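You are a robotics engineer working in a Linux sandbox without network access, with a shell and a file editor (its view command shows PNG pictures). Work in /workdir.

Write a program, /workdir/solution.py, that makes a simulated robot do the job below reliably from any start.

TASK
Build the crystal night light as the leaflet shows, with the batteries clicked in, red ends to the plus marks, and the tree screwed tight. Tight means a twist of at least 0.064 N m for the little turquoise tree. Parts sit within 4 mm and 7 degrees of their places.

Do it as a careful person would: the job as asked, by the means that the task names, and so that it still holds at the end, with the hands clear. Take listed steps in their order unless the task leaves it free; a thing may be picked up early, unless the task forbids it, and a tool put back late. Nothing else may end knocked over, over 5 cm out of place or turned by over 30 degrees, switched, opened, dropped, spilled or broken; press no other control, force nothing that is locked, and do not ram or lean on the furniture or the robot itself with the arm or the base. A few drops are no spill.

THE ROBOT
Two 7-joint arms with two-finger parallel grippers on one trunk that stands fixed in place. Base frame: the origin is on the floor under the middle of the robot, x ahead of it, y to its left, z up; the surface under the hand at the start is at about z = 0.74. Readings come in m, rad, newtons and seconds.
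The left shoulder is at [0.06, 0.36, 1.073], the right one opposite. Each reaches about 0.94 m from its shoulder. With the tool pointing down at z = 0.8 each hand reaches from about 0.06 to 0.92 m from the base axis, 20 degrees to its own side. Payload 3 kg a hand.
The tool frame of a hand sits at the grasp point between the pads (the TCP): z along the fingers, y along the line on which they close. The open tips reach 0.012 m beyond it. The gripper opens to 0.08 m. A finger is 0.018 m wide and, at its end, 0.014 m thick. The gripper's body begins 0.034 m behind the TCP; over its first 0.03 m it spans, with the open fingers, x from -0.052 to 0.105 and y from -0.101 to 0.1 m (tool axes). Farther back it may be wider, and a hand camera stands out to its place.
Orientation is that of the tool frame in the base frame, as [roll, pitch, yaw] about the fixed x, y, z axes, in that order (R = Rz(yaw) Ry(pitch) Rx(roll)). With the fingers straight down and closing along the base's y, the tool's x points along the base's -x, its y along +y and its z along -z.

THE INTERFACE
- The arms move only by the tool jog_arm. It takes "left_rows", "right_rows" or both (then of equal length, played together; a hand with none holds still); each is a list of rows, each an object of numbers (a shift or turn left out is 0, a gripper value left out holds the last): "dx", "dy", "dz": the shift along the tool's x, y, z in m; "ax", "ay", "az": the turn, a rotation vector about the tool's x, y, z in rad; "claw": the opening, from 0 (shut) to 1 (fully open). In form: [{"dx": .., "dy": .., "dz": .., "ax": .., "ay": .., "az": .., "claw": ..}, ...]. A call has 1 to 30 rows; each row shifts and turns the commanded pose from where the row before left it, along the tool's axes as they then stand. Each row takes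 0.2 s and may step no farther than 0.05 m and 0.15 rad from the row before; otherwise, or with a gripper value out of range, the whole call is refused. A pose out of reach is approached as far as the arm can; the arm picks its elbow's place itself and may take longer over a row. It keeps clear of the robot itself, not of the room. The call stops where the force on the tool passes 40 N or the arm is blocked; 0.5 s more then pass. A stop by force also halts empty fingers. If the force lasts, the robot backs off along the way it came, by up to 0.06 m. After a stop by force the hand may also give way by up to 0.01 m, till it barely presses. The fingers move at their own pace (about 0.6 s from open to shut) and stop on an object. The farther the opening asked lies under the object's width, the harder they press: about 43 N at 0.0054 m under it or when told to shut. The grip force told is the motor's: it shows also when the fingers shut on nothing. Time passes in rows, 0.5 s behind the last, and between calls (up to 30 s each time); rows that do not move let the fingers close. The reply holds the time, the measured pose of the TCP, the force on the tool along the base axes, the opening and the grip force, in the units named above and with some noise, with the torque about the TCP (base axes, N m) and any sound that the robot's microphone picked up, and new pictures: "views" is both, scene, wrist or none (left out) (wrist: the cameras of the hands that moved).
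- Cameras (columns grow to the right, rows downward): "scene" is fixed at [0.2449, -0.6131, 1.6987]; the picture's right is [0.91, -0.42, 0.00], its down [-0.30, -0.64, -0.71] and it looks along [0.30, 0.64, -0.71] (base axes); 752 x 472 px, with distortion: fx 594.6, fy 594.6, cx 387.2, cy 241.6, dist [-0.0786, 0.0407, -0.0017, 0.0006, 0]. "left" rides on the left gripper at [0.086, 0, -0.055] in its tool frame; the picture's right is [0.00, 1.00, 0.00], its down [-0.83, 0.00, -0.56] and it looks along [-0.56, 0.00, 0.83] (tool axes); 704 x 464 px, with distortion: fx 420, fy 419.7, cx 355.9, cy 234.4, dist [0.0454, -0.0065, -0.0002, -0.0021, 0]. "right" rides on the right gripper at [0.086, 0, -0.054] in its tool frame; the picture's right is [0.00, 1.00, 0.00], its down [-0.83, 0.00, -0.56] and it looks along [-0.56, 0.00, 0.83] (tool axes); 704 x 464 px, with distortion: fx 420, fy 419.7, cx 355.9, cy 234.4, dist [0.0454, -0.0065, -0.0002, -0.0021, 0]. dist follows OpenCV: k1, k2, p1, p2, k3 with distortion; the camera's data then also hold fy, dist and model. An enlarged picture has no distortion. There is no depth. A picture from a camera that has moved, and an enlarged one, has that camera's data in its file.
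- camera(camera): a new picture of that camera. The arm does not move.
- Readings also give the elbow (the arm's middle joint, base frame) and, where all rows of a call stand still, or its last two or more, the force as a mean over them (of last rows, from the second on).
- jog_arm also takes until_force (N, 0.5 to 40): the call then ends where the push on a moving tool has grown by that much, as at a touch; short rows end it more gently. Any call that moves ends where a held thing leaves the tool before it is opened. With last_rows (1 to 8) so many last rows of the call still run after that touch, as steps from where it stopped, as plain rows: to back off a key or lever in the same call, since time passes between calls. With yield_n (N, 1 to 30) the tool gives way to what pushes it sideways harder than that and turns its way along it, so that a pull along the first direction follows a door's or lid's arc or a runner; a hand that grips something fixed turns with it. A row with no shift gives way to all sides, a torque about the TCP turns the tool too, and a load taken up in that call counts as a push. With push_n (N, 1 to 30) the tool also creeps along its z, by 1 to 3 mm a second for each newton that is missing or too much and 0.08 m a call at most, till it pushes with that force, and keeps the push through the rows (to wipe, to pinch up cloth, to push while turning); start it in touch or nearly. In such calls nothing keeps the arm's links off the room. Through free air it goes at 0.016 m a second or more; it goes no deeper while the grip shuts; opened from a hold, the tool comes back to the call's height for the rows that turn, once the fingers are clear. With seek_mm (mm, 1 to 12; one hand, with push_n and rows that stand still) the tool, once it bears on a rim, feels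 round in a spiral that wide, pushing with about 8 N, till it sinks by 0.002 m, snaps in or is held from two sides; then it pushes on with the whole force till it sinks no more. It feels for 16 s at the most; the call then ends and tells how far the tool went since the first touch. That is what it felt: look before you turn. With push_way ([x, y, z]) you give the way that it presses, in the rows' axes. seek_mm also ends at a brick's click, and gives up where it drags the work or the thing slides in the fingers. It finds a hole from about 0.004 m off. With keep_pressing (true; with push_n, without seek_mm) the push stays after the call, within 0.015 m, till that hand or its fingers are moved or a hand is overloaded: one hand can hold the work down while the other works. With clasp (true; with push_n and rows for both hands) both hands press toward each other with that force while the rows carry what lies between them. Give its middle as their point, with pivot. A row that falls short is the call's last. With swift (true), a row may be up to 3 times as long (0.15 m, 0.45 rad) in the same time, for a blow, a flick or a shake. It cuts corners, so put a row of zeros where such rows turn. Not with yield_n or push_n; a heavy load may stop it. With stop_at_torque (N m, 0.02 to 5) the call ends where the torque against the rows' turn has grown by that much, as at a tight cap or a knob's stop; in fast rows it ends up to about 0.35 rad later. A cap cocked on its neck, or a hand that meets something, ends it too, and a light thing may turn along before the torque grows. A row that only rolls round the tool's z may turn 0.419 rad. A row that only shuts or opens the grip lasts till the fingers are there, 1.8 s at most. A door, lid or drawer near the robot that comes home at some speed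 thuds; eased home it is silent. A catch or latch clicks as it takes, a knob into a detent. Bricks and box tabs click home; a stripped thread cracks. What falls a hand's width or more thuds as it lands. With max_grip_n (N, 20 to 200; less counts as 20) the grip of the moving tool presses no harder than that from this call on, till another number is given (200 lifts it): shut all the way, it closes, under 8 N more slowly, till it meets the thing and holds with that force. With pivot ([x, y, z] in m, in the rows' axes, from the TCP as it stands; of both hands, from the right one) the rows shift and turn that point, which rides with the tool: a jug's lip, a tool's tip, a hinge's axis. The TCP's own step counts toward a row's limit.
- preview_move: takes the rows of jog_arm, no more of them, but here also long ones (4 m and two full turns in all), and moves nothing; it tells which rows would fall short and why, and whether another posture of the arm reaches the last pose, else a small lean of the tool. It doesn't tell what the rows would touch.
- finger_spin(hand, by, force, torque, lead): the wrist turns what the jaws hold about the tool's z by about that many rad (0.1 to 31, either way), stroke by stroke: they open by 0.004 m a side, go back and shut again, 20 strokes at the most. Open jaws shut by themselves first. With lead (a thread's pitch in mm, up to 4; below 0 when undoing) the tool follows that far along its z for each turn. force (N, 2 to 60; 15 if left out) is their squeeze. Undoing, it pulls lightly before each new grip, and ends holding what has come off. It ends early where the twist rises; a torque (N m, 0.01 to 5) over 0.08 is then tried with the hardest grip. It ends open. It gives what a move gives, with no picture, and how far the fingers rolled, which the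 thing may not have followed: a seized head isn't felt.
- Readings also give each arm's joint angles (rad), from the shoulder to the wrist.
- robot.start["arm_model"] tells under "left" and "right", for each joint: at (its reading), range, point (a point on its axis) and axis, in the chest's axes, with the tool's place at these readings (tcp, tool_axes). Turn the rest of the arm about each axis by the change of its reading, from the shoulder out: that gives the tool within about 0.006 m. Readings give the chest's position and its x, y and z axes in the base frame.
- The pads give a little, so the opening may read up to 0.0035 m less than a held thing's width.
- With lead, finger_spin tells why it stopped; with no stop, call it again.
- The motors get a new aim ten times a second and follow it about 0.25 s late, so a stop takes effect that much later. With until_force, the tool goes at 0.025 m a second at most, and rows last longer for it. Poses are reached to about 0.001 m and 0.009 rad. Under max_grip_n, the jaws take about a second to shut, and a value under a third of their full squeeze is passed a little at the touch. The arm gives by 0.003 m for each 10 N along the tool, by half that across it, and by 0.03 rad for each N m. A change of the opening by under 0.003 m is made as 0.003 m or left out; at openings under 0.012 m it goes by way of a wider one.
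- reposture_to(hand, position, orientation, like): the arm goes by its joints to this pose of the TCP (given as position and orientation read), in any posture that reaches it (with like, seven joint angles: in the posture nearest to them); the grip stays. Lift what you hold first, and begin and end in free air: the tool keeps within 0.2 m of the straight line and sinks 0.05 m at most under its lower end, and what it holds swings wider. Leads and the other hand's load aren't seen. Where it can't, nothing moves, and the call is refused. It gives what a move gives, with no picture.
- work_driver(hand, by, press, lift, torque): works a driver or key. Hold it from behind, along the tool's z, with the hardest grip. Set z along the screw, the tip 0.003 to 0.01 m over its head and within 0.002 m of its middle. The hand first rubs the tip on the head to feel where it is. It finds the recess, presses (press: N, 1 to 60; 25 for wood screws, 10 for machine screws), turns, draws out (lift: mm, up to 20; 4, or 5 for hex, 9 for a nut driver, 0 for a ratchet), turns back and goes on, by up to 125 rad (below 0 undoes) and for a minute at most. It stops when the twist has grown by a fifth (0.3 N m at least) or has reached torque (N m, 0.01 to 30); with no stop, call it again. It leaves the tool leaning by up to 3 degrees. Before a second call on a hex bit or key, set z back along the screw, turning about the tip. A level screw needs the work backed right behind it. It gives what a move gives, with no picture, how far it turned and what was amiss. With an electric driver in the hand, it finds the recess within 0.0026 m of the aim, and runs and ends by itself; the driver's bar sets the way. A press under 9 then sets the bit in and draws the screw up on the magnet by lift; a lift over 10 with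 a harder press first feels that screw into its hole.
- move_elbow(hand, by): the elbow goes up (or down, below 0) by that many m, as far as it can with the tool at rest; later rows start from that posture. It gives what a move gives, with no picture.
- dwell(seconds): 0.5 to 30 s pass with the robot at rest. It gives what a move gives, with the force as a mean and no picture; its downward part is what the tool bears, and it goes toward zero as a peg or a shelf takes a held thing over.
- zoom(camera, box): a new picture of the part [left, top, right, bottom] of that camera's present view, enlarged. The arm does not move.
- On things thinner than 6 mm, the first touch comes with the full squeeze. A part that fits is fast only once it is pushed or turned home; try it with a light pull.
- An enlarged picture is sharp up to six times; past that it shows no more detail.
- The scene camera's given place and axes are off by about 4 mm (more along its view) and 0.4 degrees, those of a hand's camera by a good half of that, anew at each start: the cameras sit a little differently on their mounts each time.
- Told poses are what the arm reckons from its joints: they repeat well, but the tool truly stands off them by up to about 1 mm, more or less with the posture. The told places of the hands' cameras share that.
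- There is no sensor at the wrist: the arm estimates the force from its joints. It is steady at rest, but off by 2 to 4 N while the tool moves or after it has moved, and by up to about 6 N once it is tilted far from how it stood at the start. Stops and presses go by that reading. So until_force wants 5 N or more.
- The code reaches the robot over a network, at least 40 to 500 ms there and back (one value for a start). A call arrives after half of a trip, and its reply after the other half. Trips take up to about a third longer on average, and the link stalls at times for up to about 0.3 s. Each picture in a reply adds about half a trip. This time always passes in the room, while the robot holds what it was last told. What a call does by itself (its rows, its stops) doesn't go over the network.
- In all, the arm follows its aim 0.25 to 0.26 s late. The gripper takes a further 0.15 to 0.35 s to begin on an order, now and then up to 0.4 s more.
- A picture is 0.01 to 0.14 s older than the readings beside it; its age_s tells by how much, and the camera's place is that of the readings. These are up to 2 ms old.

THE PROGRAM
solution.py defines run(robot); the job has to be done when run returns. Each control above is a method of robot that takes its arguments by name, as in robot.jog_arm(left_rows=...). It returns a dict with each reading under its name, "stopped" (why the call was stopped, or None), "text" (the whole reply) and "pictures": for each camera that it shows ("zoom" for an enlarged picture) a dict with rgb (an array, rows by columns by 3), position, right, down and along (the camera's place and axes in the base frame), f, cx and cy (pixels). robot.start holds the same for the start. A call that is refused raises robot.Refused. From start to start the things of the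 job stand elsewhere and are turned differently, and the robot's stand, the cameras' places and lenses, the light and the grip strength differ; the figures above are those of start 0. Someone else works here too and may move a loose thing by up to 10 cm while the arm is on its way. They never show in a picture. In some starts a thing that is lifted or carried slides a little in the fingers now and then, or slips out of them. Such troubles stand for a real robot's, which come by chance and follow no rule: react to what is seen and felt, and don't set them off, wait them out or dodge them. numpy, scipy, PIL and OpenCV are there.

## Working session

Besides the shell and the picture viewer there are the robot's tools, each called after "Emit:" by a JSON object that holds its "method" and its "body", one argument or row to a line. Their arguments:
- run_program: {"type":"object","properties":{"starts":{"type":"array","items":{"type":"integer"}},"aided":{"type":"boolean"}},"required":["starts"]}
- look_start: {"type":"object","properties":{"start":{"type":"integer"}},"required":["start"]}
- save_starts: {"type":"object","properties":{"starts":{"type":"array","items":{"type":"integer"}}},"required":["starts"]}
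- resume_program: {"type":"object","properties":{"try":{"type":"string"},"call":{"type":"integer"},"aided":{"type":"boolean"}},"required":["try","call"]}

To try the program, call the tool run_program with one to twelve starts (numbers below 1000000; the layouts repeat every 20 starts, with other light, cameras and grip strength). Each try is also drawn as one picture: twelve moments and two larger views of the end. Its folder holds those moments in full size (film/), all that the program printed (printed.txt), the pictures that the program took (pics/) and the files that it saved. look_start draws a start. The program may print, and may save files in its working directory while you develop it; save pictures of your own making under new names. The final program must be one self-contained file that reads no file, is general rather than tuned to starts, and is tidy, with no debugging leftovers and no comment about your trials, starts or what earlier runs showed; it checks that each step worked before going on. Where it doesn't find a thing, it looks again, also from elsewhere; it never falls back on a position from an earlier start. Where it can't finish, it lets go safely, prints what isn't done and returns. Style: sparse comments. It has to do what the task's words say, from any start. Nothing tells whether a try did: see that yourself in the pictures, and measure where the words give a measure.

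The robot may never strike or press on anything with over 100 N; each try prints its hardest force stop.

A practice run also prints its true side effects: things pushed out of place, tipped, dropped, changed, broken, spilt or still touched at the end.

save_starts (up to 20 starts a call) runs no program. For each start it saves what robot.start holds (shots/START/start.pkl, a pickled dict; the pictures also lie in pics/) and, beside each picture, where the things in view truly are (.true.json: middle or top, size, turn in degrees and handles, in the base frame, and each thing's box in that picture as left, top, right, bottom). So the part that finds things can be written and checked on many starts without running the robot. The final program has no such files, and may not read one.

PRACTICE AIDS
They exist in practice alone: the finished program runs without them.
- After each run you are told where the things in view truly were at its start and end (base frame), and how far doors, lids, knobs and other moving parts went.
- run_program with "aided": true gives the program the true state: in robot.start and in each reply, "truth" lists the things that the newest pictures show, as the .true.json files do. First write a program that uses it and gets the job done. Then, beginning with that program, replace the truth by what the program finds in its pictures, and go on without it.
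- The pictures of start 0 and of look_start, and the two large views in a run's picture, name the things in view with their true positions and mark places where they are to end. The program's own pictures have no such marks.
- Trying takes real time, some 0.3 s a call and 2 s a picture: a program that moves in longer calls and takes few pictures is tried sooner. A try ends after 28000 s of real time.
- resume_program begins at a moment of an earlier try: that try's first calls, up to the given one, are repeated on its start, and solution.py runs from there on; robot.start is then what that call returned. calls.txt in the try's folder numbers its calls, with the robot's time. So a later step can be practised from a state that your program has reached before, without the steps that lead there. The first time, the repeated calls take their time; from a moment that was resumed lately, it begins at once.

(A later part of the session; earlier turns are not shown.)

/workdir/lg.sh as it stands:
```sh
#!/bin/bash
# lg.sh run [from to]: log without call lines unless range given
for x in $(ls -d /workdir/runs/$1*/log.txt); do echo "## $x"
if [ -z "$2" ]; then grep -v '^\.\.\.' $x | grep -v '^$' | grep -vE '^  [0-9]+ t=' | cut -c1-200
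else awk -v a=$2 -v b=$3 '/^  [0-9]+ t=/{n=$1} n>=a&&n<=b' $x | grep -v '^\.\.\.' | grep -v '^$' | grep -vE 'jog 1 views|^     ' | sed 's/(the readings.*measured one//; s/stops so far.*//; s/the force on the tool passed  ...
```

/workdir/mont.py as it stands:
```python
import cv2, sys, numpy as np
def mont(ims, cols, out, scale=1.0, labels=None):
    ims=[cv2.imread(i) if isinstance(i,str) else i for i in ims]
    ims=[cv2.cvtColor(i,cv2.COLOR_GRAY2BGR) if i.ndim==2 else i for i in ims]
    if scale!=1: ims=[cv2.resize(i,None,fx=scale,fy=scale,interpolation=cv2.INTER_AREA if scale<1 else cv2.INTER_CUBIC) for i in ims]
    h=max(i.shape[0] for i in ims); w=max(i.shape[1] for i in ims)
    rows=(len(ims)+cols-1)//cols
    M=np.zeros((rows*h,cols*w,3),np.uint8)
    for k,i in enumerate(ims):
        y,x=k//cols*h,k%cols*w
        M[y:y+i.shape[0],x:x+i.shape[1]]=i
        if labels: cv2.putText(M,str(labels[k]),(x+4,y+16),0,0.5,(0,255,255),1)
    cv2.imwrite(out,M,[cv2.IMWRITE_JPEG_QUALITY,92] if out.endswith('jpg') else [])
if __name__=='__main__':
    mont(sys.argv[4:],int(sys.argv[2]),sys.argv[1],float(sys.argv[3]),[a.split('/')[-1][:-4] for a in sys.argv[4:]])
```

```bash
cd /workdir && python sm.py 037_start4 | tail -22; echo; W=170 ./lg.sh 037_start4 402 458
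```

```text
239 crystal c1.0 l0 w14
Setback: dropped the crystal
268 crystal c1.4 l0 w14
273 crystal c1.5 l0 w14 h-0.3 h-0.3 S0.88/0.5
300 crystal c1.6 l0 w14 h0.0 h0.0 S0.88/0.6
327 crystal c1.8 l0 w14
333 crystal c2.1 l0 w14 dq0.63@350 h0.0 h-0.1 S0.88/0.7
365 crystal c2.7 l0 w14
369 crystal c1.9 l0 w14 h-0.2 h-0.2 S0.88/0.5
399 tree c4.1 l40 w50 <thud, thud> <thud>
Setback: dropped the tree
427 crystal c1.9 l2 w14 h0.7 h0.7 S0.86/1.8
Setback: no tree is seen
Setback: no tree is seen
Setback: no tree is seen
Setback: no tree is seen
Setback: no tree is seen
Setback: no tree is seen
Setback: no tree is seen
Setback: no tree is seen
Setback: no tree is seen
[552] END due tree

## /workdir/runs/037_start4/log.txt
  402 t=665.5 jog L2  p=[ 423.9 -110.6  824.7] F=[-0.4 -2.1 -1.5] w=65.8 g=0    
  403 t=666.2 jog L1 views=wrist p=[ 423.9 -110.7  824.7] F=[-0.4 -2.1 -1.6] w=65.8 g=0    
[403] inspect tree False [0.65] [ 0.26  0.57  0.    0.   -0.    0.78]
  404 t=668.1 jog L6  p=[ 434.8 -107.8  793.5] F=[0.5 0.4 1.2] w=65.8 g=0    
  405 t=668.9 jog L1 views=wrist p=[ 434.8 -107.7  793.7] F=[0.4 0.4 1.2] w=65.8 g=0    
[405] inspect tree False [0.7] [-0.04  0.31  0.    0.   -0.   -0.53]
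  406 t=670.4 jog L4 until=9 p=[ 437.7 -106.2  783.1] F=[-0.7 -1.  -1.5] w=65.8 g=0    
  407 t=672.4 jog L7 until=9 p=[ 443.6 -103.8  768. ] F=[ 0.3 -1.4 -1.3] w=65.8 g=0    
  408 t=674.0 jog L3 max_g=28 p=[ 443.6 -103.7  768. ] F=[ 0.6 -1.  -1.1] w=51.1 g=26    
  409 t=675.3 jog L4  p=[ 444.  -104.2  783.1] F=[ 0.3 -0.8 -1.5] w=51.1 g=26    
  410 t=676.3 jog L2  p=[ 443.9 -103.8  808. ] F=[ 0.  -0.4 -3.1] w=51.1 g=26    
  411 t=677.0 jog L1 views=wrist p=[ 443.8 -103.9  807.8] F=[-0.2 -0.2 -3.4] w=51.1 g=26    
[411] load tree 0.78 [ 1.08  0.07 -0.44  0.01 -1.59 -0.03] 
  412 t=679.2 rep L0  p=[366.  104.  887.8] F=[ 0.2 -0.2 -2. ] w=51.1 g=26  q=0.83,-0.04,0.04,2.71,-1.22,0.73,-0.73 way=0.69  
[412] == DROP tree over cover [386.28 114.75 881.17]
  413 t=680.5 jog L2  p=[366.1 103.7 887.6] F=[ 1.1 -0.4 -1.6] w=80.1 g=0    heard: thud, thud
  414 t=681.7 jog L3 views=scene p=[366.1 103.8 887.6] F=[ 1.1 -0.4 -1.6] w=80.1 g=0    heard: thud
[414] == TRUTH [186.   6.  82.] L173
Setback: dropped the tree
  415 t=683.5 rep L0  p=[ 460.    76.9 1022.3] F=[-1.4 -0.2 -1. ] w=80.1 g=0  q=0.75,0.01,0.02,2.19,-0.49,1.22,-0.02 way=0.73  
  416 t=685.3 rep L0  p=[ 429.6   -4.9 1186.7] F=[ 0.8  0.6 -1. ] w=80.1 g=0  q=0.68,0.06,-0.01,1.67,0.24,1.71,0.67 way=0.73  
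  417 t=686.0 jog L1 views=wrist p=[ 429.7   -4.8 1186.6] F=[ 0.5  1.1 -0.9] w=80.1 g=0    
  418 t=687.6 rep L0  p=[ 569.9   55.5 1186.8] F=[0.1 0.1 0.1] w=80.1 g=0  q=0.47,0.38,0.00,1.22,0.18,1.89,0.50 way=0.45  
  419 t=688.4 jog L1 views=wrist p=[ 569.8   54.8 1186.4] F=[ 0.4 -0.6  0. ] w=80.1 g=0    
  420 t=690.8 rep L0  p=[ 608.4  374.1 1193.7] F=[-0.4  0.7  0.3] w=80.1 g=0  q=0.00,0.16,-0.03,1.51,-0.00,1.75,-0.03 way=0.53  
  421 t=692.3 jog L1 views=wrist p=[ 608.3  375.  1193.5] F=[-0.4  0.9  0.1] w=80.1 g=0    
  422 t=694.1 rep L0  p=[ 429.5  335.1 1187.1] F=[-0.1  1.  -0.5] w=80.1 g=0  q=0.04,-0.34,0.02,2.08,0.02,1.78,0.05 way=0.57  
  423 t=694.9 jog L1 views=wrist p=[ 429.9  335.2 1187.2] F=[-0.2  0.9 -0.5] w=80.1 g=0    
[423] fallen tree
  424 t=702.2 rep L0  p=[ 510.6  194.9 1150.9] F=[-1.1 -1.6  0.8] w=80.1 g=0  q=0.14,0.07,0.15,1.75,0.13,1.81,0.29 way=0.40  
  425 t=703.0 jog L1 views=wrist p=[ 510.5  194.6 1150.8] F=[-0.7 -1.5  0.7] w=80.1 g=0    
[425] glance False
  426 t=704.8 rep L0  p=[467.2 156.9 961.7] F=[-0.1 -0.3  0.4] w=80.1 g=0  q=0.34,0.15,0.05,2.14,0.19,1.35,0.30 way=0.46  
  427 t=705.6 jog L1 views=wrist p=[467.3 156.9 961.9] F=[-0.1 -0.6  0.7] w=80.1 g=0    
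[427] carrier 0.96 [-0.15  0.59  0.    0.    0.   -0.02]
[427] upright [0.79 0.35 0.   0.39 0.52 0.1  0.42] [ 0.01 -0.01  0.05  0.66  0.47  0.12]
[427] upright [0.78 0.14 0.38 0.26 0.05 0.5  0.5 ] [-0.07 -0.02  0.04  0.42 -0.58  1.36]
[427] upright [0.32 0.05 0.09 0.05 0.19 0.77 0.77] [  0.19  -0.75   0.07   2.77 -18.24   4.9 ]
[427] upright [0.74 0.14 0.14 0.27 0.17 0.09 0.05] [-0.04 -0.01 -0.    0.51  0.65  0.38]
[427] == take crystal 1.9 [394.1  134.77 816.86] lean 2 0.013900000000000001 0.029900000000000003
  428 t=709.0 rep L0  p=[392.6 134.3 882.5] F=[-2.  -1.2  0.8] w=80.1 g=0 dq=0.17 q=0.45,-0.06,0.16,2.72,-0.06,0.47,-0.01 way=0.88  
  429 t=710.6 jog L2  p=[392.9 134.2 882.6] F=[-0.1  0.5 -0.4] w=30.4 g=0    
  430 t=711.4 jog L1 views=wrist p=[392.9 134.2 882.6] F=[-0.1  0.5 -0.4] w=30.4 g=0    
[430] inspect crystal True [0.84] [ 0.59  0.11  1.36  1.42 -2.29  1.22]
  431 t=713.2 jog L6  p=[393.  133.7 851.3] F=[-1.6 -0.5  0.5] w=30.4 g=0    
  432 t=714.0 jog L1 views=wrist p=[393.  133.7 851.4] F=[-1.7 -0.6  0.7] w=30.4 g=0    
[432] inspect crystal True [0.92] [-0.36  0.09  0.77 -2.3  -1.18  0.3 ]
  433 t=715.4 jog L4 until=9 p=[393.6 135.2 840.6] F=[-0.2 -0.5 -0.2] w=30.4 g=0    
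  434 t=717.4 jog L7 until=9 p=[393.4 134.6 825.7] F=[-0.6  0.8 -0.1] w=30.4 g=0    
  435 t=719.0 jog L3 max_g=40 p=[393.4 134.5 825.7] F=[-0.9  0.4  0.1] w=13.3 g=26    
  436 t=720.3 jog L4  p=[393.6 135.1 840.9] F=[-0.3 -0.4 -1.9] w=13.3 g=26    
  437 t=721.3 jog L2  p=[393.3 135.2 865.3] F=[-1.   0.9 -1.6] w=13.3 g=26    
  438 t=722.1 jog L1 views=wrist p=[393.2 135.3 865.7] F=[ 0.3  0.1 -1. ] w=13.3 g=26    
[438] load crystal 0.81 [ 0.34  0.05  0.09 -0.43 -1.86 -0.65] 
  439 t=723.8 rep L0  p=[402.3 133.2 866.3] F=[-1.9  1.9  1.3] w=13.3 g=26  q=0.36,0.10,0.14,2.52,0.34,0.80,0.53 way=0.50  
  440 t=724.5 jog L1 views=wrist p=[401.5 132.6 866.2] F=[-1.5  0.2  0.7] w=13.3 g=26    
[440] load crystal 0.81 [ 0.73  0.07 -0.14 -0.42 -2.12 -0.4 ] 
[440] carrier 0.97 [-0.42 -0.35 -0.    0.    0.    0.08]
  441 t=726.0 jog L4  p=[401.7 132.6 839.4] F=[-1.8  1.3 -1.6] w=13.3 g=26    
  442 t=726.8 jog L1 views=wrist p=[401.7 132.7 839.5] F=[-1.9  1.4 -1.6] w=13.3 g=26    
[442] load crystal 0.81 [ 0.38  0.13  0.04 -0.36 -1.58 -0.33] 
[442] carrier 0.96 [-0.15 -0.15  0.    0.    0.   -0.05]
  443 t=728.0 jog L2 until=7 p=[401.3 132.3 837.3] F=[-1.6  0.2  0.2] w=13.3 g=26    
  444 t=729.1 jog L3 until=7 p=[401.2 132.4 834.3] F=[-1.5 -1.   0.2] w=13.3 g=26    
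  445 t=731.6 jog L9 until=7 p=[402.  132.4 824.8] F=[-2.3  1.1  5. ] w=13.3 g=26    
[445] height [0.69 0.02 0.68]
  446 t=734.6 jog L12 push_=12 p=[402.5 132.3 824.8] F=[-4.6  1.  11.8] w=13.3 g=27    
[446] height [ 1.19 -0.08  0.68]
  447 t=736.2 jog L2  p=[402.5 132.4 824.7] F=[-0.3 -0.7  0.4] w=23.4 g=0    
  448 t=738.0 jog L6  p=[405.4 134.2 840.2] F=[-0.8 -1.7 -1.4] w=23.4 g=0    
  449 t=739.1 jog L3  p=[412.5 135.4 884.5] F=[ 0.  -2.1 -0.3] w=23.4 g=0    
  450 t=739.9 jog L1 views=wrist p=[412.2 135.  884.4] F=[-0.2 -2.1 -0.3] w=23.4 g=0    
[450] seated crystal 0.86 [ 1.79  0.04 -0.    0.    0.   -1.72]
  451 t=742.1 rep L0  p=[ 511.4  194.9 1150.7] F=[-0.6 -0.3 -0.7] w=23.4 g=0  q=0.31,0.06,-0.03,1.74,0.14,1.81,0.29 way=0.96  
  452 t=742.9 jog L1 views=wrist p=[ 511.4  194.9 1150.7] F=[-0.6 -0.3 -0.6] w=23.4 g=0    
[452] glance False
  453 t=744.6 rep L0  p=[466.7 156.  962.4] F=[ 0.5  0.1 -0.9] w=23.4 g=0  q=0.36,0.15,0.03,2.14,0.19,1.35,0.30 way=0.46  
  454 t=745.4 jog L1 views=wrist p=[466.6 156.2 962.3] F=[ 0.8  0.5 -1.6] w=23.4 g=0    
[454] carrier 0.95 [0.83 0.39 0.   0.   0.   0.13]
[454] upright [0.79 0.35 0.1  0.38 0.33 0.05 0.44] [ 0.05 -0.12  0.04  0.27  0.39  1.26]
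[454] upright [0.79 0.05 0.38 0.3  0.05 0.57 0.6 ] [-0.06  0.06  0.06  0.5  -0.55  1.12]
[454] upright [0.74 0.25 0.05 0.32 0.13 0.09 0.15] [ 0.19  0.05 -0.02  0.5   0.2   0.66]
[454] upright [0.76 0.38 0.76 0.76 0.1  0.1  0.05] [ 0.02 -0.01  0.07  1.05  2.15 -2.64]
Setback: no tree is seen
  455 t=747.4 rep L0  p=[ 460.   295.2 1136.7] F=[-0.1  0.2 -1.4] w=23.4 g=0  q=0.14,-0.22,-0.01,2.10,0.05,1.65,0.13 way=0.37  
  456 t=748.1 jog L1 views=wrist p=[ 460.   295.  1136.6] F=[-0.3  0.4 -1.6] w=23.4 g=0    
  457 t=750.0 rep L0  p=[ 638.2  335.3 1143. ] F=[-1.1  0.8  0. ] w=23.4 g=0  q=0.08,0.26,-0.05,1.51,0.02,1.66,0.03 way=0.60  
  458 t=750.7 jog L1 views=wrist p=[ 637.9  335.  1143.2] F=[-1.7  0.1 -0.5] w=23.4 g=0    
```

```bash
cd /workdir && python sm.py 037_start5 | tail -32; echo; W=170 ./lg.sh 037_start5 355 420
```

```text
209 board c2.4 l16 w17 h-0.5 h-0.6 S0.94/0.9
238 cover c1.3 l0 w24 h0.1 h-0.3 S0.98/0.8
267 crystal c0.9 l0 w14 <thud>
Setback: dropped the crystal
293 crystal c1.0 l0 w14
297 crystal c1.0 l0 w14 h0.2 h-0.0 S0.88/0.4
323 crystal c1.3 l0 w14
327 crystal c1.3 l0 w14 h8.1 seek h0.0 S0.88/0.8
355 crystal c1.9 l0 w14 load0.85/6.2/7 load0.79/2.6/2 load0.78/3.7/1 h4.4 seek h3.4 S0.19/2.2
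Setback: the crystal is not in its place
394 crystal c10.6 l24 w16 <thud>
Setback: the arm was stopped: stopped (left hand): the held thing left the tool; the commanded pose is now the
422 crystal c9.7 l32 w16 load0.56/1.7/0 load0.69/4.0/2 h-1.5 h-1.6 S0.77/1.2
455 crystal c10.9 l32 w16 h-0.1 h-0.7 S0.77/1.3
490 tree c4.0 l40 w50
Setback: dropped the tree
518 tree c4.5 l24 w50
547 tree c1.1 l0 w50 h4.1 h3.9 rolled18.8T S0.74/0.9
601 case c1.9 l0 w23
Setback: dropped the case
Setback: no crystal is seen
638 crystal c8.1 l32 w14 insp0.26
Setback: the crystal is not where it was
659 crystal c15.1 l40 w16 insp0.0
Setback: the crystal is not where it was
Setback: no crystal is seen
690 crystal c10.1 l55 w16 load0.32/0.9/0
Setback: the crystal is not in the fingers as it was taken load0.05/0.0/0 insp0.0
Setback: the crystal is not where it was
727 crystal c9.3 l32 w16 load0.67/0.5/1 load0.46/1.6/0 load0.61/5.7/1 h0.1 h0.1 S0.77/3.0
Setback: the hands cannot get at the crystal
[762] END due crystal

## /workdir/runs/037_start5/log.txt
  355 t=645.7 jog L1 views=wrist p=[ 510.7  195.2 1150.8] F=[0.  0.3 0.8] w=23.4 g=0    
[355] glance False
[355] == take crystal 1.9 [638.17  61.79 758.75] lean 0 0.013900000000000001 0.029900000000000003
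  356 t=648.7 rep L0  p=[605.9 128.2 985.9] F=[-1.4  0.3  0.7] w=23.4 g=0  q=0.35,0.35,0.04,1.78,0.06,1.25,0.18 way=0.55  
  357 t=650.3 rep L0  p=[638.4  61.5 825. ] F=[ 0.1  0.4 -0.2] w=23.4 g=0  q=0.47,0.64,0.01,1.81,-0.01,0.68,0.06 way=0.57  
  358 t=651.5 jog L2  p=[638.3  61.8 824.7] F=[-0.3  0.  -0.5] w=30.2 g=0    
  359 t=652.3 jog L1 views=wrist p=[638.3  61.8 824.7] F=[-0.2  0.1 -0.5] w=30.2 g=0    
[359] inspect crystal False [0.91] [ 0.38 -0.08  0.    0.    0.   -0.48]
  360 t=654.3 jog L6  p=[638.4  61.8 792.2] F=[-0.7  0.2 -0.3] w=30.2 g=0    
  361 t=655.2 jog L1 views=wrist p=[638.2  61.9 792.2] F=[-0.6  0.3 -0.4] w=30.2 g=0    
[361] inspect crystal False [0.94] [-0.05 -0.02  0.    0.    0.   -0.09]
  362 t=656.7 jog L4 until=9 p=[638.2  62.  780.6] F=[ 0.3  0.  -0.2] w=30.2 g=0    
  363 t=658.8 jog L7 until=9 p=[638.8  61.1 764.4] F=[-0.5  0.2  1.5] w=30.2 g=0    
  364 t=660.4 jog L3 max_g=40 p=[638.8  61.1 764.2] F=[ 0.9 -0.6  0. ] w=13.3 g=26    
  365 t=661.8 jog L4  p=[639.1  61.3 779.3] F=[-0.6 -0.8 -0.6] w=13.3 g=26    
  366 t=662.9 jog L2  p=[638.7  61.6 803.9] F=[-0.1 -0.1 -0.5] w=13.3 g=26    
  367 t=663.7 jog L1 views=wrist p=[638.8  61.5 803.8] F=[-0.2 -0.1 -0.4] w=13.3 g=26    
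[367] load crystal 0.79 [ 0.69 -0.08 -0.3   0.02 -0.76  0.3 ] 
  368 t=665.6 rep L0  p=[524.  112.5 851.6] F=[ 0.1 -0.1 -0.6] w=13.3 g=26  q=0.49,0.31,-0.00,2.30,-0.03,0.55,-0.36 way=0.51  
  369 t=667.4 rep L0  p=[383.5 180.9 865.1] F=[ 1.1 -1.4 -1.4] w=13.3 g=26  q=0.46,-0.07,0.05,2.81,-0.03,0.42,-0.78 way=0.51  
  370 t=668.2 jog L1 views=wrist p=[383.7 180.8 865.1] F=[ 1.  -1.3 -1.3] w=13.3 g=26    
[370] load crystal 0.85 [-5.18 -0.35  3.36 -0.28  7.31  0.72] 8
[370] carrier 0.95 [-0.21  0.04  0.    0.    0.   -0.25]
  371 t=669.5 jog L2  p=[382.2 186.3 868.2] F=[ 1.7  0.2 -1. ] w=13.3 g=26    
  372 t=670.3 jog L1 views=wrist p=[382.3 186.1 867.9] F=[ 1.6 -0.1 -1.2] w=13.3 g=26    
[372] load crystal 0.79 [ 2.08  0.29 -1.55  0.26 -1.64 -0.67] 
[372] carrier 0.96 [ 0.35 -0.26  0.    0.    0.    0.05]
  373 t=671.9 jog L4  p=[382.5 184.6 840.4] F=[ 0.5 -0.9  0.5] w=13.3 g=25  ELBOW=37 room=105 q=0.53,0.00,-0.00,2.86,0.29,0.23,-1.08  
  374 t=672.7 jog L1 views=wrist p=[382.6 184.7 840.6] F=[ 0.5 -0.8  0.3] w=13.3 g=26    
[374] load crystal 0.78 [-2.37  0.34  2.84  0.03 -1.13 -0.21] 6
[374] carrier 0.91 [-0.28  0.48  0.    0.    0.   -0.04]
  375 t=674.3 jog L4 until=7 p=[381.1 188.4 841.6] F=[ 1.  -0.5  1.2] w=13.3 g=26    
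  376 t=675.6 jog L3 until=7 p=[381.1 188.7 838.7] F=[ 0.5  0.5 -0.1] w=13.3 g=26    
  377 t=677.5 jog L9 until=7 p=[381.2 189.  832.9] F=[-1.2  2.2  2. ] w=13.3 g=26   row 6: touch 
[377] height [-0.06 -0.19  4.37]
  378 t=694.5 jog L12 push_=12 seek_=3 p=[382.2 186.2 832. ] F=[2.5 0.9 7.1] w=13.3 g=26    the left tool went since the first touch: [0.0009, -0.0029, -0.0008]
  379 t=697.6 jog L12 push_=12 p=[381.8 186.1 831.9] F=[ 0.2  2.1 12.3] w=13.3 g=26    
[379] height [ 0.54 -3.09  3.37]
  380 t=699.4 jog L2  p=[381.4 186.2 831.9] F=[ 1.1 -0.5 -0.1] w=23.4 g=0    
  381 t=701.3 jog L6  p=[381.  187.6 848.2] F=[ 0.6 -1.  -0.3] w=23.4 g=0    
  382 t=702.5 jog L3  p=[380.4 189.  891.3] F=[ 1.  -0.6 -1.8] w=23.4 g=0  ELBOW=55 room=71 q=0.47,-0.20,0.02,2.88,0.18,0.41,-1.00  
  383 t=703.4 jog L1 views=wrist p=[380.5 188.9 891.2] F=[ 1.  -0.6 -1.5] w=23.4 g=0    
[383] seated crystal 0.19 [ 2.15  0.41 -0.    0.    0.   -3.48]
Setback: the crystal is not in its place
  384 t=705.2 rep L0  p=[460.5 185.6 963.5] F=[-1.5  0.3 -1.7] w=23.4 g=0  q=0.36,-0.06,0.01,2.40,0.15,1.03,-0.38 way=0.62  
  385 t=706.9 rep L0  p=[ 507.4  225.  1069.7] F=[ 0.2  0.5 -0.3] w=23.4 g=0  q=0.29,0.08,-0.05,1.93,0.12,1.64,0.21 way=0.61  
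  386 t=707.7 jog L1 views=wrist p=[ 507.4  224.8 1069.4] F=[ 0.3  0.5 -0.3] w=23.4 g=0    
  387 t=709.9 rep L0  p=[ 687.4  265.4 1074.2] F=[-1.2 -0.8  1.1] w=23.4 g=0  q=0.14,0.60,-0.01,1.15,0.07,1.81,0.13 way=0.78  
  388 t=710.8 jog L1 views=wrist p=[ 687.3  265.2 1074.4] F=[-1.2 -0.8  1.1] w=23.4 g=0    
  389 t=712.6 rep L0  p=[ 615.9  -55.8 1074.2] F=[-1.2 -0.2  2.3] w=23.4 g=0  q=0.52,0.89,0.12,0.67,0.15,1.92,0.64 way=0.51  
  390 t=713.4 jog L1 views=wrist p=[ 617.1  -55.2 1074.1] F=[-0.3 -0.1  1.1] w=23.4 g=0    
  391 t=715.2 rep L0  p=[ 508.  -115.4 1069.3] F=[0.7 0.1 0.2] w=23.4 g=0  q=0.65,0.64,0.08,1.13,0.30,1.77,0.73 way=0.47  
  392 t=716.0 jog L1 views=wrist p=[ 507.4 -115.3 1069. ] F=[ 0.  -0.2  0.5] w=23.4 g=0    
  393 t=720.8 rep L0  p=[ 510.9  196.3 1151.4] F=[-1.2 -0.6  1.3] w=23.4 g=0  q=0.23,0.06,0.06,1.74,0.14,1.81,0.29 way=0.61  
  394 t=721.6 jog L1 views=wrist p=[ 510.9  195.2 1150.8] F=[-1.3  0.3  1.4] w=23.4 g=0    
[394] glance False
[394] == take crystal 10.6 [420.71  65.22 746.93] lean 24 0.016 0.032
  395 t=724.7 rep L0  p=[ 520.6  175.6 1051.5] F=[-0.1  1.2  1. ] w=23.4 g=0  q=0.26,0.17,0.15,1.86,-0.07,1.60,-0.65 way=0.94  
  396 t=726.8 rep L0  p=[512.7 146.1 960.4] F=[-1.4  0.1  1.6] w=23.4 g=0  q=0.20,0.28,0.34,1.98,-0.30,1.39,-1.57 way=0.92  
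  397 t=728.9 rep L0  p=[481.3 102.9 880.7] F=[-0.4  1.8  0.5] w=23.4 g=0  q=0.18,0.38,0.49,2.10,-0.52,1.18,-2.49 way=0.92  
  398 t=731.0 rep L0  p=[419.8  47.8 814.9] F=[0.1 2.1 1.4] w=23.4 g=0  q=0.17,0.49,0.63,2.22,-0.73,0.98,-3.42 way=0.93  
  399 t=732.2 jog L2  p=[419.8  47.8 814.9] F=[0.7 2.1 1.5] w=32.4 g=0    
  400 t=733.0 jog L1 views=wrist p=[419.8  47.8 814.9] F=[0.7 2.2 1.4] w=32.4 g=0    
[400] inspect crystal False [0.75] [-0.51  0.37  0.   -0.   -0.   -0.24]
  401 t=735.0 jog L6  p=[419.9  55.2 782. ] F=[-0.5 -0.1  0.2] w=32.4 g=0    
  402 t=735.8 jog L1 views=wrist p=[420.3  55.4 781.8] F=[-1.  0.  0.] w=32.4 g=0    
[402] inspect crystal False [0.82] [ 0.04 -0.14 -0.   -0.    0.    0.07]
  403 t=737.4 jog L4 until=9 p=[419.8  57.3 771.3] F=[0.4 0.  1.1] w=32.4 g=0    
  404 t=739.4 jog L7 until=9 p=[419.4  61.  756.2] F=[-0.2 -0.3  1.8] w=32.4 g=0    
  405 t=741.1 jog L3 max_g=40 p=[419.4  60.9 756.3] F=[-0.2 -0.3  1.9] w=14.8 g=26    
  406 t=742.5 jog L4  p=[419.4  60.8 771. ] F=[ 0.1  0.1 -0.8] w=14.8 g=26    
  407 t=743.5 jog L2  p=[420.   61.3 795. ] F=[ 0.8  0.3 -1.3] w=14.8 g=26    
  408 t=744.4 jog L1 views=wrist p=[419.8  61.1 795. ] F=[ 0.4  0.5 -1. ] w=14.8 g=26    
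[408] load crystal 0.85 [ 0.21 -0.02  0.19  0.07 -0.06  0.32] 
  409 t=748.2 rep L0  p=[412.1  53.7 829. ] F=[-0.5  0.7 -0.9] w=14.8 g=27  q=0.12,0.44,0.69,2.26,-0.75,0.99,-3.39 way=0.09  
  410 t=750.3 rep L0  p=[477.  105.7 873.6] F=[-0.9  1.1  0.5] w=14.8 g=25  q=0.19,0.26,0.38,2.29,-0.26,0.82,-2.46 way=0.93  
  411 t=752.2 rep L0  p=[548.  157.1 947.2] F=[ 0.1 -0.3  1.5] w=0.0 g=19 dq=0.22 q=0.24,0.10,0.12,2.30,0.23,0.71,-1.74 way=0.72 stopped: the held thing left the tool; th
Setback: the arm was stopped: stopped (left hand): the held thing left the tool; the commanded pose is now the measured one
  412 t=754.3 rep L0  p=[ 517.7  242.2 1064.6] F=[0.1 0.6 0.1] w=0.0 g=18  q=0.16,-0.12,0.04,2.19,0.12,1.24,-0.84 way=0.90  
  413 t=756.4 rep L0  p=[ 429.6  335.  1186.5] F=[-0.1  0.9 -0.5] w=0.0 g=19  q=0.06,-0.33,-0.01,2.08,0.02,1.78,0.05 way=0.89  
  414 t=757.2 jog L1 views=wrist p=[ 429.8  334.8 1186.3] F=[ 0.2  1.2 -1.1] w=0.0 g=18    
  415 t=759.1 rep L0  p=[ 608.7  375.2 1193.2] F=[-0.8  0.   1.6] w=0.0 g=19  q=0.02,0.16,-0.05,1.50,-0.01,1.76,-0.03 way=0.58  
  416 t=759.9 jog L1 views=wrist p=[ 608.6  375.3 1193.1] F=[-0.8 -0.1  1.5] w=0.0 g=19    
  417 t=762.5 rep L0  p=[ 570.4   56.1 1186.6] F=[-0.1 -0.7  1.2] w=0.0 g=19  q=0.46,0.38,0.01,1.23,0.18,1.88,0.50 way=0.53  
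  418 t=764.1 jog L1 views=wrist p=[ 569.7   54.5 1186.6] F=[1.  0.4 0. ] w=0.0 g=19    
  419 t=765.8 rep L0  p=[ 429.6   -5.  1187.3] F=[0.7 0.7 1.6] w=0.0 g=18  q=0.58,0.06,0.10,1.67,0.24,1.71,0.68 way=0.44  
  420 t=766.6 jog L1 views=wrist p=[ 429.7   -5.  1186.8] F=[0.8 1.4 0.9] w=0.0 g=18    
```

```bash
cd /workdir && cat src/w_debug.py; cat tmp/ck.py; cat tmp/t15.py; cat tmp/x_all.py; cat drop.sh; ls runs/037_start5 | head -20
```

```text
import pickle, time, re, base64, traceback
np.set_printoptions(precision=1, suppress=True, linewidth=200)
DBG = dict(calls=0, truth={}, n=0, b=None, pics=0)
KINDS = dict(BASE=BASE, BATTERY=BATTERY, BOARD=BOARD, COVER=COVER, CRYSTAL=CRYSTAL, TREE=TREE, CASE=CASE, LEAFLET=LEAFLET, STAND=STAND, BLOCK=BLOCK, REST=REST, SET_COVER=SET_COVER)
KEY = {v: k for k, v in KINDS.items()}
LOG = None
_print = print
def print(*a):
    _print(*a, file=LOG)
    if LOG and a and str(a[0]).startswith('Setback'): _print(DBG['calls'], *a)
def log(*a): print(f"[{DBG['calls']}]", *[np.array2string(x, precision=2) if isinstance(x, np.ndarray) else x for x in a])
def change(thing, T): return step_of(inv(pose(thing.middle)) @ T @ inv(thing.T) @ pose(thing.middle)) / leeway(1, 1, 1, 1)
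def OFFSET(kind): return np.eye(4)
NAMES = {'base': 'weighted lamp base', 'battery': 'blue battery', 'board': 'green lamp board', 'cover': 'lamp cover', 'crystal': 'rose quartz crystal', 'tree': 'little turquoise tree', 'case': 'clear case', 'block': 'crystal block', 'rest': 'battery rest'}
class Spy:
    def __init__(self, robot): self.r = robot; self.start = robot.start; self.Refused = robot.Refused
    def __getattr__(self, name):
        def call(**k):
            if DBG['b'] is not None: CK[DBG['calls']] = dump(DBG['b'])
            DBG['calls'] += 1
            try: r = getattr(self.r, name)(**k)
            except self.r.Refused as e:
                log(name, 'REFUSED', str(e)[:300]); raise
            if r.get('truth'): DBG['truth'] = r['truth']
            if 'left_position' in r:
                H = k.get('hand') or ('right' if 'right_rows' in k else 'left'); A = (DBG['b'].main if H == 'left' else DBG['b'].helper).arm
                r_ = r; r = {**r, **{a.replace(H, 'left'): v for a, v in r.items() if a.startswith(H)}}; k = {a.replace('right', 'left'): v for a, v in k.items()}
                lines = [l for l in r['text'].split('\n') if l.strip() and not re.match(r'(time_s|left_|right_|chest|truth|picture|stopped|left joint|right joint)', l.strip())]
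                opts = ' '.join(f'{a[:5]}={v}' for a, v in k.items() if a not in ('left_rows', 'position', 'orientation', 'like', 'hand', 'push_way'))
                b = DBG['b']; qn = np.array(r['left_joint angles'])
                wall = (b.scene.left + 0.01 - (A.chain.balls(qn[None])[0, :, 1] + A.chain.ball_radii).max()) / MM
                extra = (f'WALL={wall:.0f} ' if wall < 15 else '') + (f"q={','.join(f'{x:.2f}' for x in qn)} way={np.abs(qn - A.q).max():.2f}" if name[:3] == 'rep' else '')
                e = np.linalg.norm(np.diff(A.chain.balls(np.array([qn, A.q]))[:, 2:4].mean(1), axis=0)) / MM
                if name[:3] != 'rep' and e > 35: extra += f'ELBOW={e:.0f} room={wall:.0f} q=' + ','.join(f'{x:.2f}' for x in qn)
                dq = np.abs(np.array(r['left_joint angles']) - k['like']).max() if 'like' in k else 0
                st = re.sub(r'the force on the tool changed.*', 'touch', (r['stopped'] or '').replace('stopped in ', '').replace(' (left hand)', ''))
                print(f"  {DBG['calls']} t={r['time_s']:.1f} {name[:3]} {H[0].upper()}{len(k.get('left_rows', []))} {opts} p={np.array(r['left_position'])/MM} F={np.array(r['left_ft_force'])} w={r['left_width']/MM:.1f} g={r['left_grip_force']:.0f}", f'dq={dq:.2f}' if dq > 0.15 else '', extra, st, ' '.join(lines)[:600])
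                r = r_
            return r
        return call
CK = {}
def dump(b):
    f = lambda t: t and (KEY[t.kind], t.T.tolist(), float(t.merit))
    s = b.scene
    return dict(mount=b.main.arm.mount.tolist(), grey=b.main.arm.grey.tolist(), right=(b.helper.arm.mount.tolist(), b.helper.arm.grey.tolist(), b.helper.arm.calibrated, b.planner is b.helper), front=float(s.front), left=float(s.left), fixed=[f(t) for t in s.fixed], loose=[f(t) for t in s.loose], fitted=[f(t) for t in s.fitted], carrier=f(s.carrier), load=f(b.load), load_width=float(b.load_width))
def restore(b, d):
    b.main.arm.calibrated = d['carrier'] is not None
    f = lambda t: t and Thing(KINDS[t[0]], rigid(np.array(t[1])), t[2])
    s = b.scene
    b.arm.mount, b.arm.grey, s.front, s.left = np.array(d['mount']), np.array(d['grey']), d['front'], d['left']
    s.fixed, s.loose, s.fitted = ([f(t) for t in d[k]] for k in ('fixed', 'loose', 'fitted'))
    if 'right' in d:
        a = b.helper.arm; a.mount, a.grey, a.calibrated = np.array(d['right'][0]), np.array(d['right'][1]), d['right'][2]
        if d['right'][3]: b.planner, b.arm = b.helper, a
    s.carrier, b.load, b.load_width = f(d['carrier']), f(d['load']), d['load_width']
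    if b.load: b.grip = b.load.T
def report(b, kinds=None):
    for t in b.scene.things:
        if kinds and t.kind.name not in kinds: continue
        tr = [x for x in DBG['truth'] or [] if x['name'] == NAMES.get(t.kind.name)]
        e = ''
        if tr:
            x = min(tr, key=lambda x: np.linalg.norm(t.middle - x['centre']))
            if np.linalg.norm(t.middle - x['centre']) < 0.02: e = f"err {(t.middle - x['centre'])/MM} yaw {x['yaw']} tilt {x['tilt']}"
        print(f"     {t.kind.name} m={t.merit:.2f} {t.middle/MM} yaw {yaw_of(t.T)/DEG:.1f} lean {lean_of(t.T)/DEG:.1f}", e)
_agreement = agreement
def agreement(views, model, T, tolerance, others=(), trust=0, wanted=0):
    a = _agreement(views, model, T, tolerance, others, trust, wanted)
    if len(views) <= 2:
        v = views[-1]
        if not hasattr(v, 'name'):
            v.name = f"ov_{DBG['calls']:03d}_{DBG['n']}.jpg"; DBG['n'] += 1; v.marks = {}
        if a >= v.marks.get(id(model), (0,))[0]:
            e = find_edges(v, model, T, 2 * tolerance, others)
            v.marks[id(model)] = (a, v.project(carry(T, e.points)), e.found & (np.abs(misfit(v, e, T)) < tolerance))
        im = np.clip(v.rgb, 0, 255).astype(np.uint8)[..., ::-1].copy()
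        for _, ps, ok in v.marks.values():
            for p, f in zip(ps, ok): cv2.circle(im, tuple(int(c) for c in p * 8), 8, (0, 255, 0) if f else (0, 0, 255), -1, cv2.LINE_AA, 3)
        cv2.imwrite(v.name, im)
    return a
RESUME = None
def begin(robot):
    global LOG
    LOG = open('log.txt', 'w', buffering=1)
    b = Builder(Spy(robot))
    if RESUME: DBG['calls'] = RESUME[0]; restore(b, RESUME[1])
    DBG['b'] = b
    return b
def finish(b):
    CK[DBG['calls']] = dump(b); pickle.dump(CK, open('ck.pkl', 'wb')); LOG.close()
import sys; sys.path.insert(0,'/workdir'); sys.path.insert(0,'/workdir/tmp')
from sv import *
import os
g=load(*sorted(glob.glob('/workdir/src/[a-w]_*.py'))); globals().update(g)
class R: pass
def state(run,call=None):
    f=glob.glob(f'/workdir/runs/{run}*/ck.pkl')[0]; ck=pickle.load(open(f,'rb'))
    r=R(); r.start=sv(int(f.split('start')[1].split('/')[0])%20)['start']; b=Builder(r); restore(b,ck[call or max(ck)]); return b
def pic(run,n):
    f=glob.glob(f'/workdir/runs/{run}*/pics/{n:03d}_left.png')[0]; d=json.load(open(f[:-3]+'json')); d['rgb']=cv2.imread(f)[...,::-1]; return d
def calls(run):
    """my call number -> picture number, for wrist looks"""
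    d=glob.glob(f'/workdir/runs/{run}*/')[0]
    mine=[int(l.split()[0]) for l in open(d+'log.txt') if re.match(r'  \d+ t=.*views=wrist',l)]
    pics=sorted(int(os.path.basename(f)[:3]) for f in glob.glob(d+'pics/*_left.png'))
    return dict(zip(mine[::-1],pics[::-1]))
def view(run,call,b,over=False):
    d=glob.glob(f'/workdir/runs/{run}*/')[0]
    line=[l for l in open(d+'log.txt') if l.startswith(f'  {call} t=')][0]
    p=pic(run,calls(run)[call]); C=pose(p['position'],Rotation.from_matrix(np.column_stack([p['right'],p['down'],p['along']])).as_matrix())
    T=C@inv(CAMERA); T[:3,3]=np.array(re.search(r'p=\[(.*?)\]',line)[1].split(),float)*MM
    w=float(re.search(r' w=([\d.]+)',line)[1])*MM
    v=View(p,T,b.arm.mount,[Box(s,T,2*MM) for s in finger_solids(w)]); v.balance(b.arm.grey)
    if over:
        s=b.scene; px=v.project(grid(range(50,400,8),range(-600,-30,8),[0])+(s.front,s.left,s.table)); px=px[v.frames(px)&pick_pixels(v.clear,px)]
        v.balance(np.median(pick_pixels(v.rgb,px),0))
    return v
"""replays load measurements in sequence with the present measure_load"""
from ck import *
import builtins
g['agreement']=g['_agreement']; out=[]; g['log']=lambda *a: out.append(a); N=0
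for run in sys.argv[1:]:
  for d in sorted(glob.glob(f'/workdir/runs/{run}*/')):
    name=d.split('/')[-2]; txt=open(d+'log.txt').read(); grip=None
    for m in re.finditer(r'^\[(\d+)\] (== take|load (\w+) ([\d.]+) \[(.*?)\])',txt,re.M):
        c=int(m[1])
        if m[2]=='== take': grip=None; continue
        if ' jog R' in [l for l in txt.split('\n') if l.startswith(f'  {c} t=')][0]: continue
        b=state(name,c-1); v=view(name,c,b); b.arm.T=v.tool; b.arm.width=b.load_width; N+=1
        if grip is not None: b.grip=grip
        b.measure_load(v); grip=b.grip; o=out[-1]
        if o[2]<0.66 or np.linalg.norm(o[3])>3.5: builtins.print(name[1:].replace('_start','/'),c,o[1][:3],f'{m[4]}>{o[2]}',f'({o[3][0]:.0f},{o[3][2]:.0f},{o[3][4]:.0f})',end=' | ')
builtins.print(N)

def run(robot):
    b = begin(robot)
    try:
        b.build()
        b.wind_up()
        log('END due', b.due() and b.due().name); report(b, [k.name for k in STEPS] + ['base'])
    except Exception:
        print(traceback.format_exc()); _print(traceback.format_exc()[-500:])
    finish(b)
#!/bin/bash
# drop.sh seed odds 'kinds'
cd /workdir; sed "s/KINDLIST/[$3]/; s/SEED/$1/; s/ODDS/$2/" tmp/x_drop.py > tmp/x_drop_.py; python mk.py tmp/x_drop_.py $4 $5
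calls.txt
ck.pkl
film
film.png
log.txt
ov_029_0.jpg
ov_029_1.jpg
ov_029_2.jpg
ov_029_3.jpg
ov_031_4.jpg
ov_035_5.jpg
ov_037_6.jpg
ov_043_7.jpg
ov_068_8.jpg
ov_072_9.jpg
ov_075_10.jpg
ov_081_11.jpg
ov_085_12.jpg
ov_087_13.jpg
ov_095_14.jpg
```

```bash
cd /workdir && python mont.py tmp/m.png 3 0.75 runs/037_start5/ov_367_*.jpg runs/037_start5/ov_370_*.jpg runs/037_start5/ov_372_*.jpg runs/037_start5/ov_374_*.jpg runs/037_start5/ov_383_*.jpg runs/037_start5/ov_386_*.jpg; ls runs/037_start5/ov_3[678]*
```

```text
runs/037_start5/ov_361_69.jpg
runs/037_start5/ov_367_70.jpg
runs/037_start5/ov_370_71.jpg
runs/037_start5/ov_372_72.jpg
runs/037_start5/ov_374_73.jpg
runs/037_start5/ov_383_74.jpg[ WARN:0@0.017] global loadsave.cpp:275 findDecoder imread_('runs/037_start5/ov_386_*.jpg'): can't open/read file: check file path/integrity
Traceback (most recent call last):
  File "/workdir/mont.py", line 15, in <module>
    mont(sys.argv[4:],int(sys.argv[2]),sys.argv[1],float(sys.argv[3]),[a.split('/')[-1][:-4] for a in sys.argv[4:]])
    ~~~~^^^^^^^^^^^^^^^^^^^^^^^^^^^^^^^^^^^^^^^^^^^^^^^^^^^^^^^^^^^^^^^^^^^^^^^^^^^^^^^^^^^^^^^^^^^^^^^^^^^^^^^^^^^^
  File "/workdir/mont.py", line 4, in mont
    ims=[cv2.cvtColor(i,cv2.COLOR_GRAY2BGR) if i.ndim==2 else i for i in ims]
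                                               ^^^^^^
AttributeError: 'NoneType' object has no attribute 'ndim'
```

View /workdir/tmp/m.png

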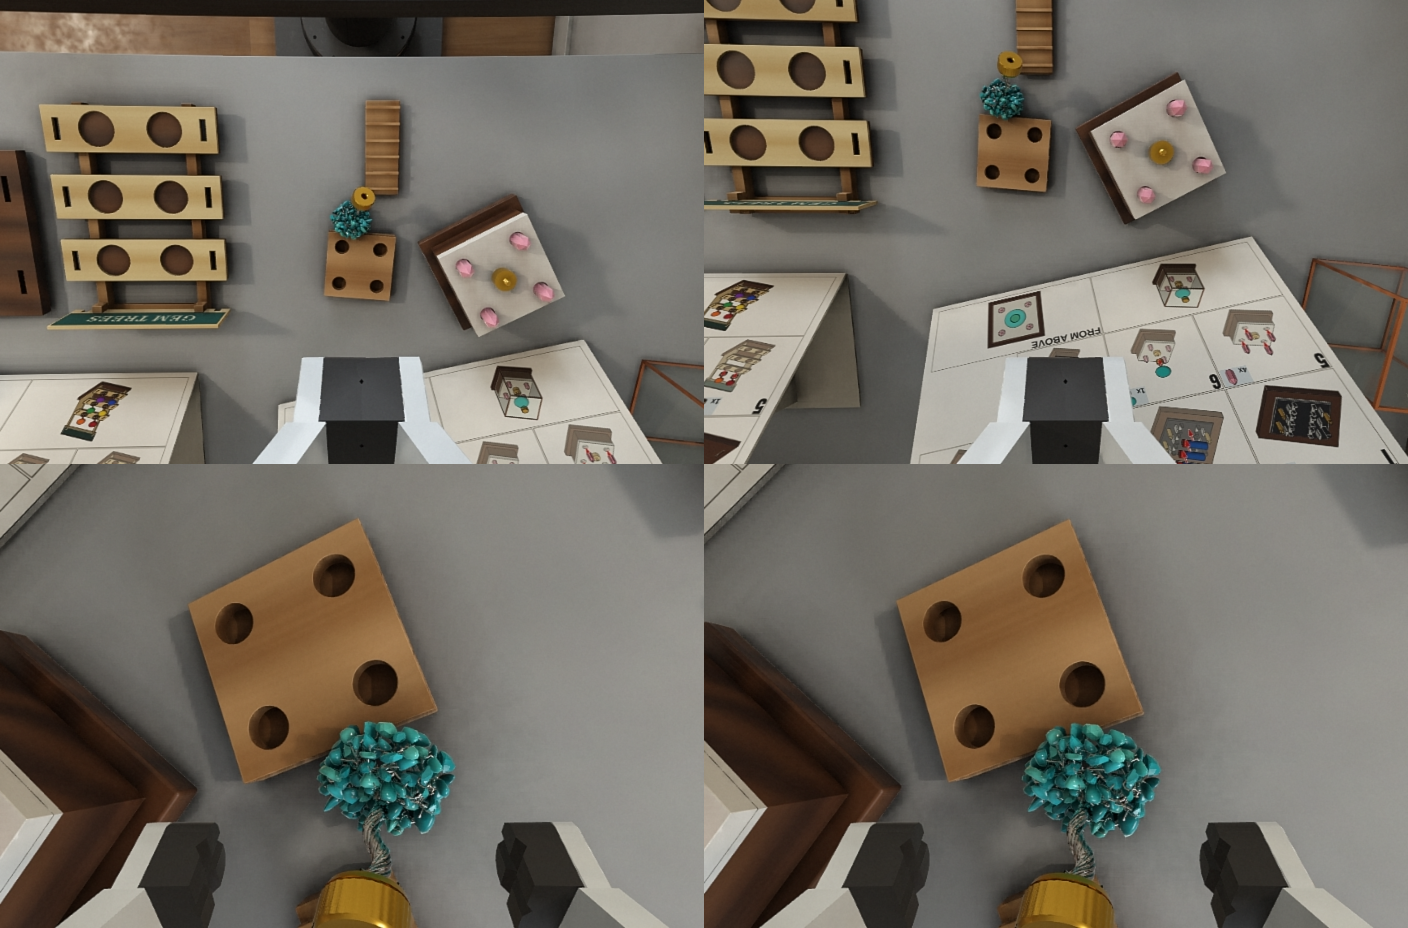

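```bash
cd /workdir && python mont.py tmp/m.png 3 0.7 runs/037_start5/ov_367_*.jpg runs/037_start5/ov_370_*.jpg runs/037_start5/ov_372_*.jpg runs/037_start5/ov_374_*.jpg runs/037_start5/ov_383_*.jpg; ls runs/037_start5/pics | sed -n '1,6p'; cat tmp/x_drop.py
```

```text
000_left.json
000_left.png
000_right.json
000_right.png
000_scene.json
000_scene.png

DROP = KINDLIST
MOST_SETBACKS, MOST_MOVES = 13, 80
def run(robot):
    b = begin(robot)
    rng = np.random.default_rng(int(abs(robot.start['right_position'][0]) * 1e4) + SEED)
    todo = [k for k in DROP if rng.random() < ODDS]
    take = b.take
    def take_and_drop(plan):
        take(plan)
        kind = b.load.kind
        if kind not in todo or kind is not b.due(): return
        s = b.scene
        for _ in range(30):
            o = [s.carrier, s.carrier] + s.of(BLOCK) + s.of(REST)
            o = o[rng.integers(len(o))]
            P = carry(o.T, o.kind.skin); P = P[P[:, 2] < P[:, 2].min() + 0.012]
            d = np.linalg.norm((P - o.middle)[:, :2], axis=1)
            p = P[rng.choice(np.flatnonzero(d >= np.percentile(d, 60)))]
            p = p + unit((p - o.middle) * (1, 1, 0)) * rng.uniform(-0.1, 0.6) * np.ptp(kind.skin[:, 0])
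            if p[0] < s.front + 0.1 + 0.05 * (kind is CASE): continue
            t = b.carried(); T = turn(Z, rng.normal(0, 0.3)) @ pose(-t.middle) @ b.arm.T
            if b.visit([pose((p[0], p[1], t.middle[2] + h)) @ T for h in np.arange(0.0, 0.16, 0.02)]): break
        else: return
        todo.remove(kind)
        log('== DROP', kind.name, 'over', o.kind.name, b.carried().middle / MM)
        b.arm.open(0.08); b.load = None
        b.arm.jog([{}] * 3, views='scene')
        log('== TRUTH', *[f"{np.round(np.array(x['centre']) / MM)} L{x['tilt']}" for x in DBG['truth'] if x['name'] == NAMES[kind.name]])
        raise Trouble(f'dropped the {kind.name}')
    b.take = take_and_drop
    try:
        b.build()
        b.wind_up()
        log('END due', b.due() and b.due().name); report(b, [k.name for k in STEPS] + ['base'])
    except Exception:
        print(traceback.format_exc()); _print(traceback.format_exc()[-500:])
    finish(b)
```

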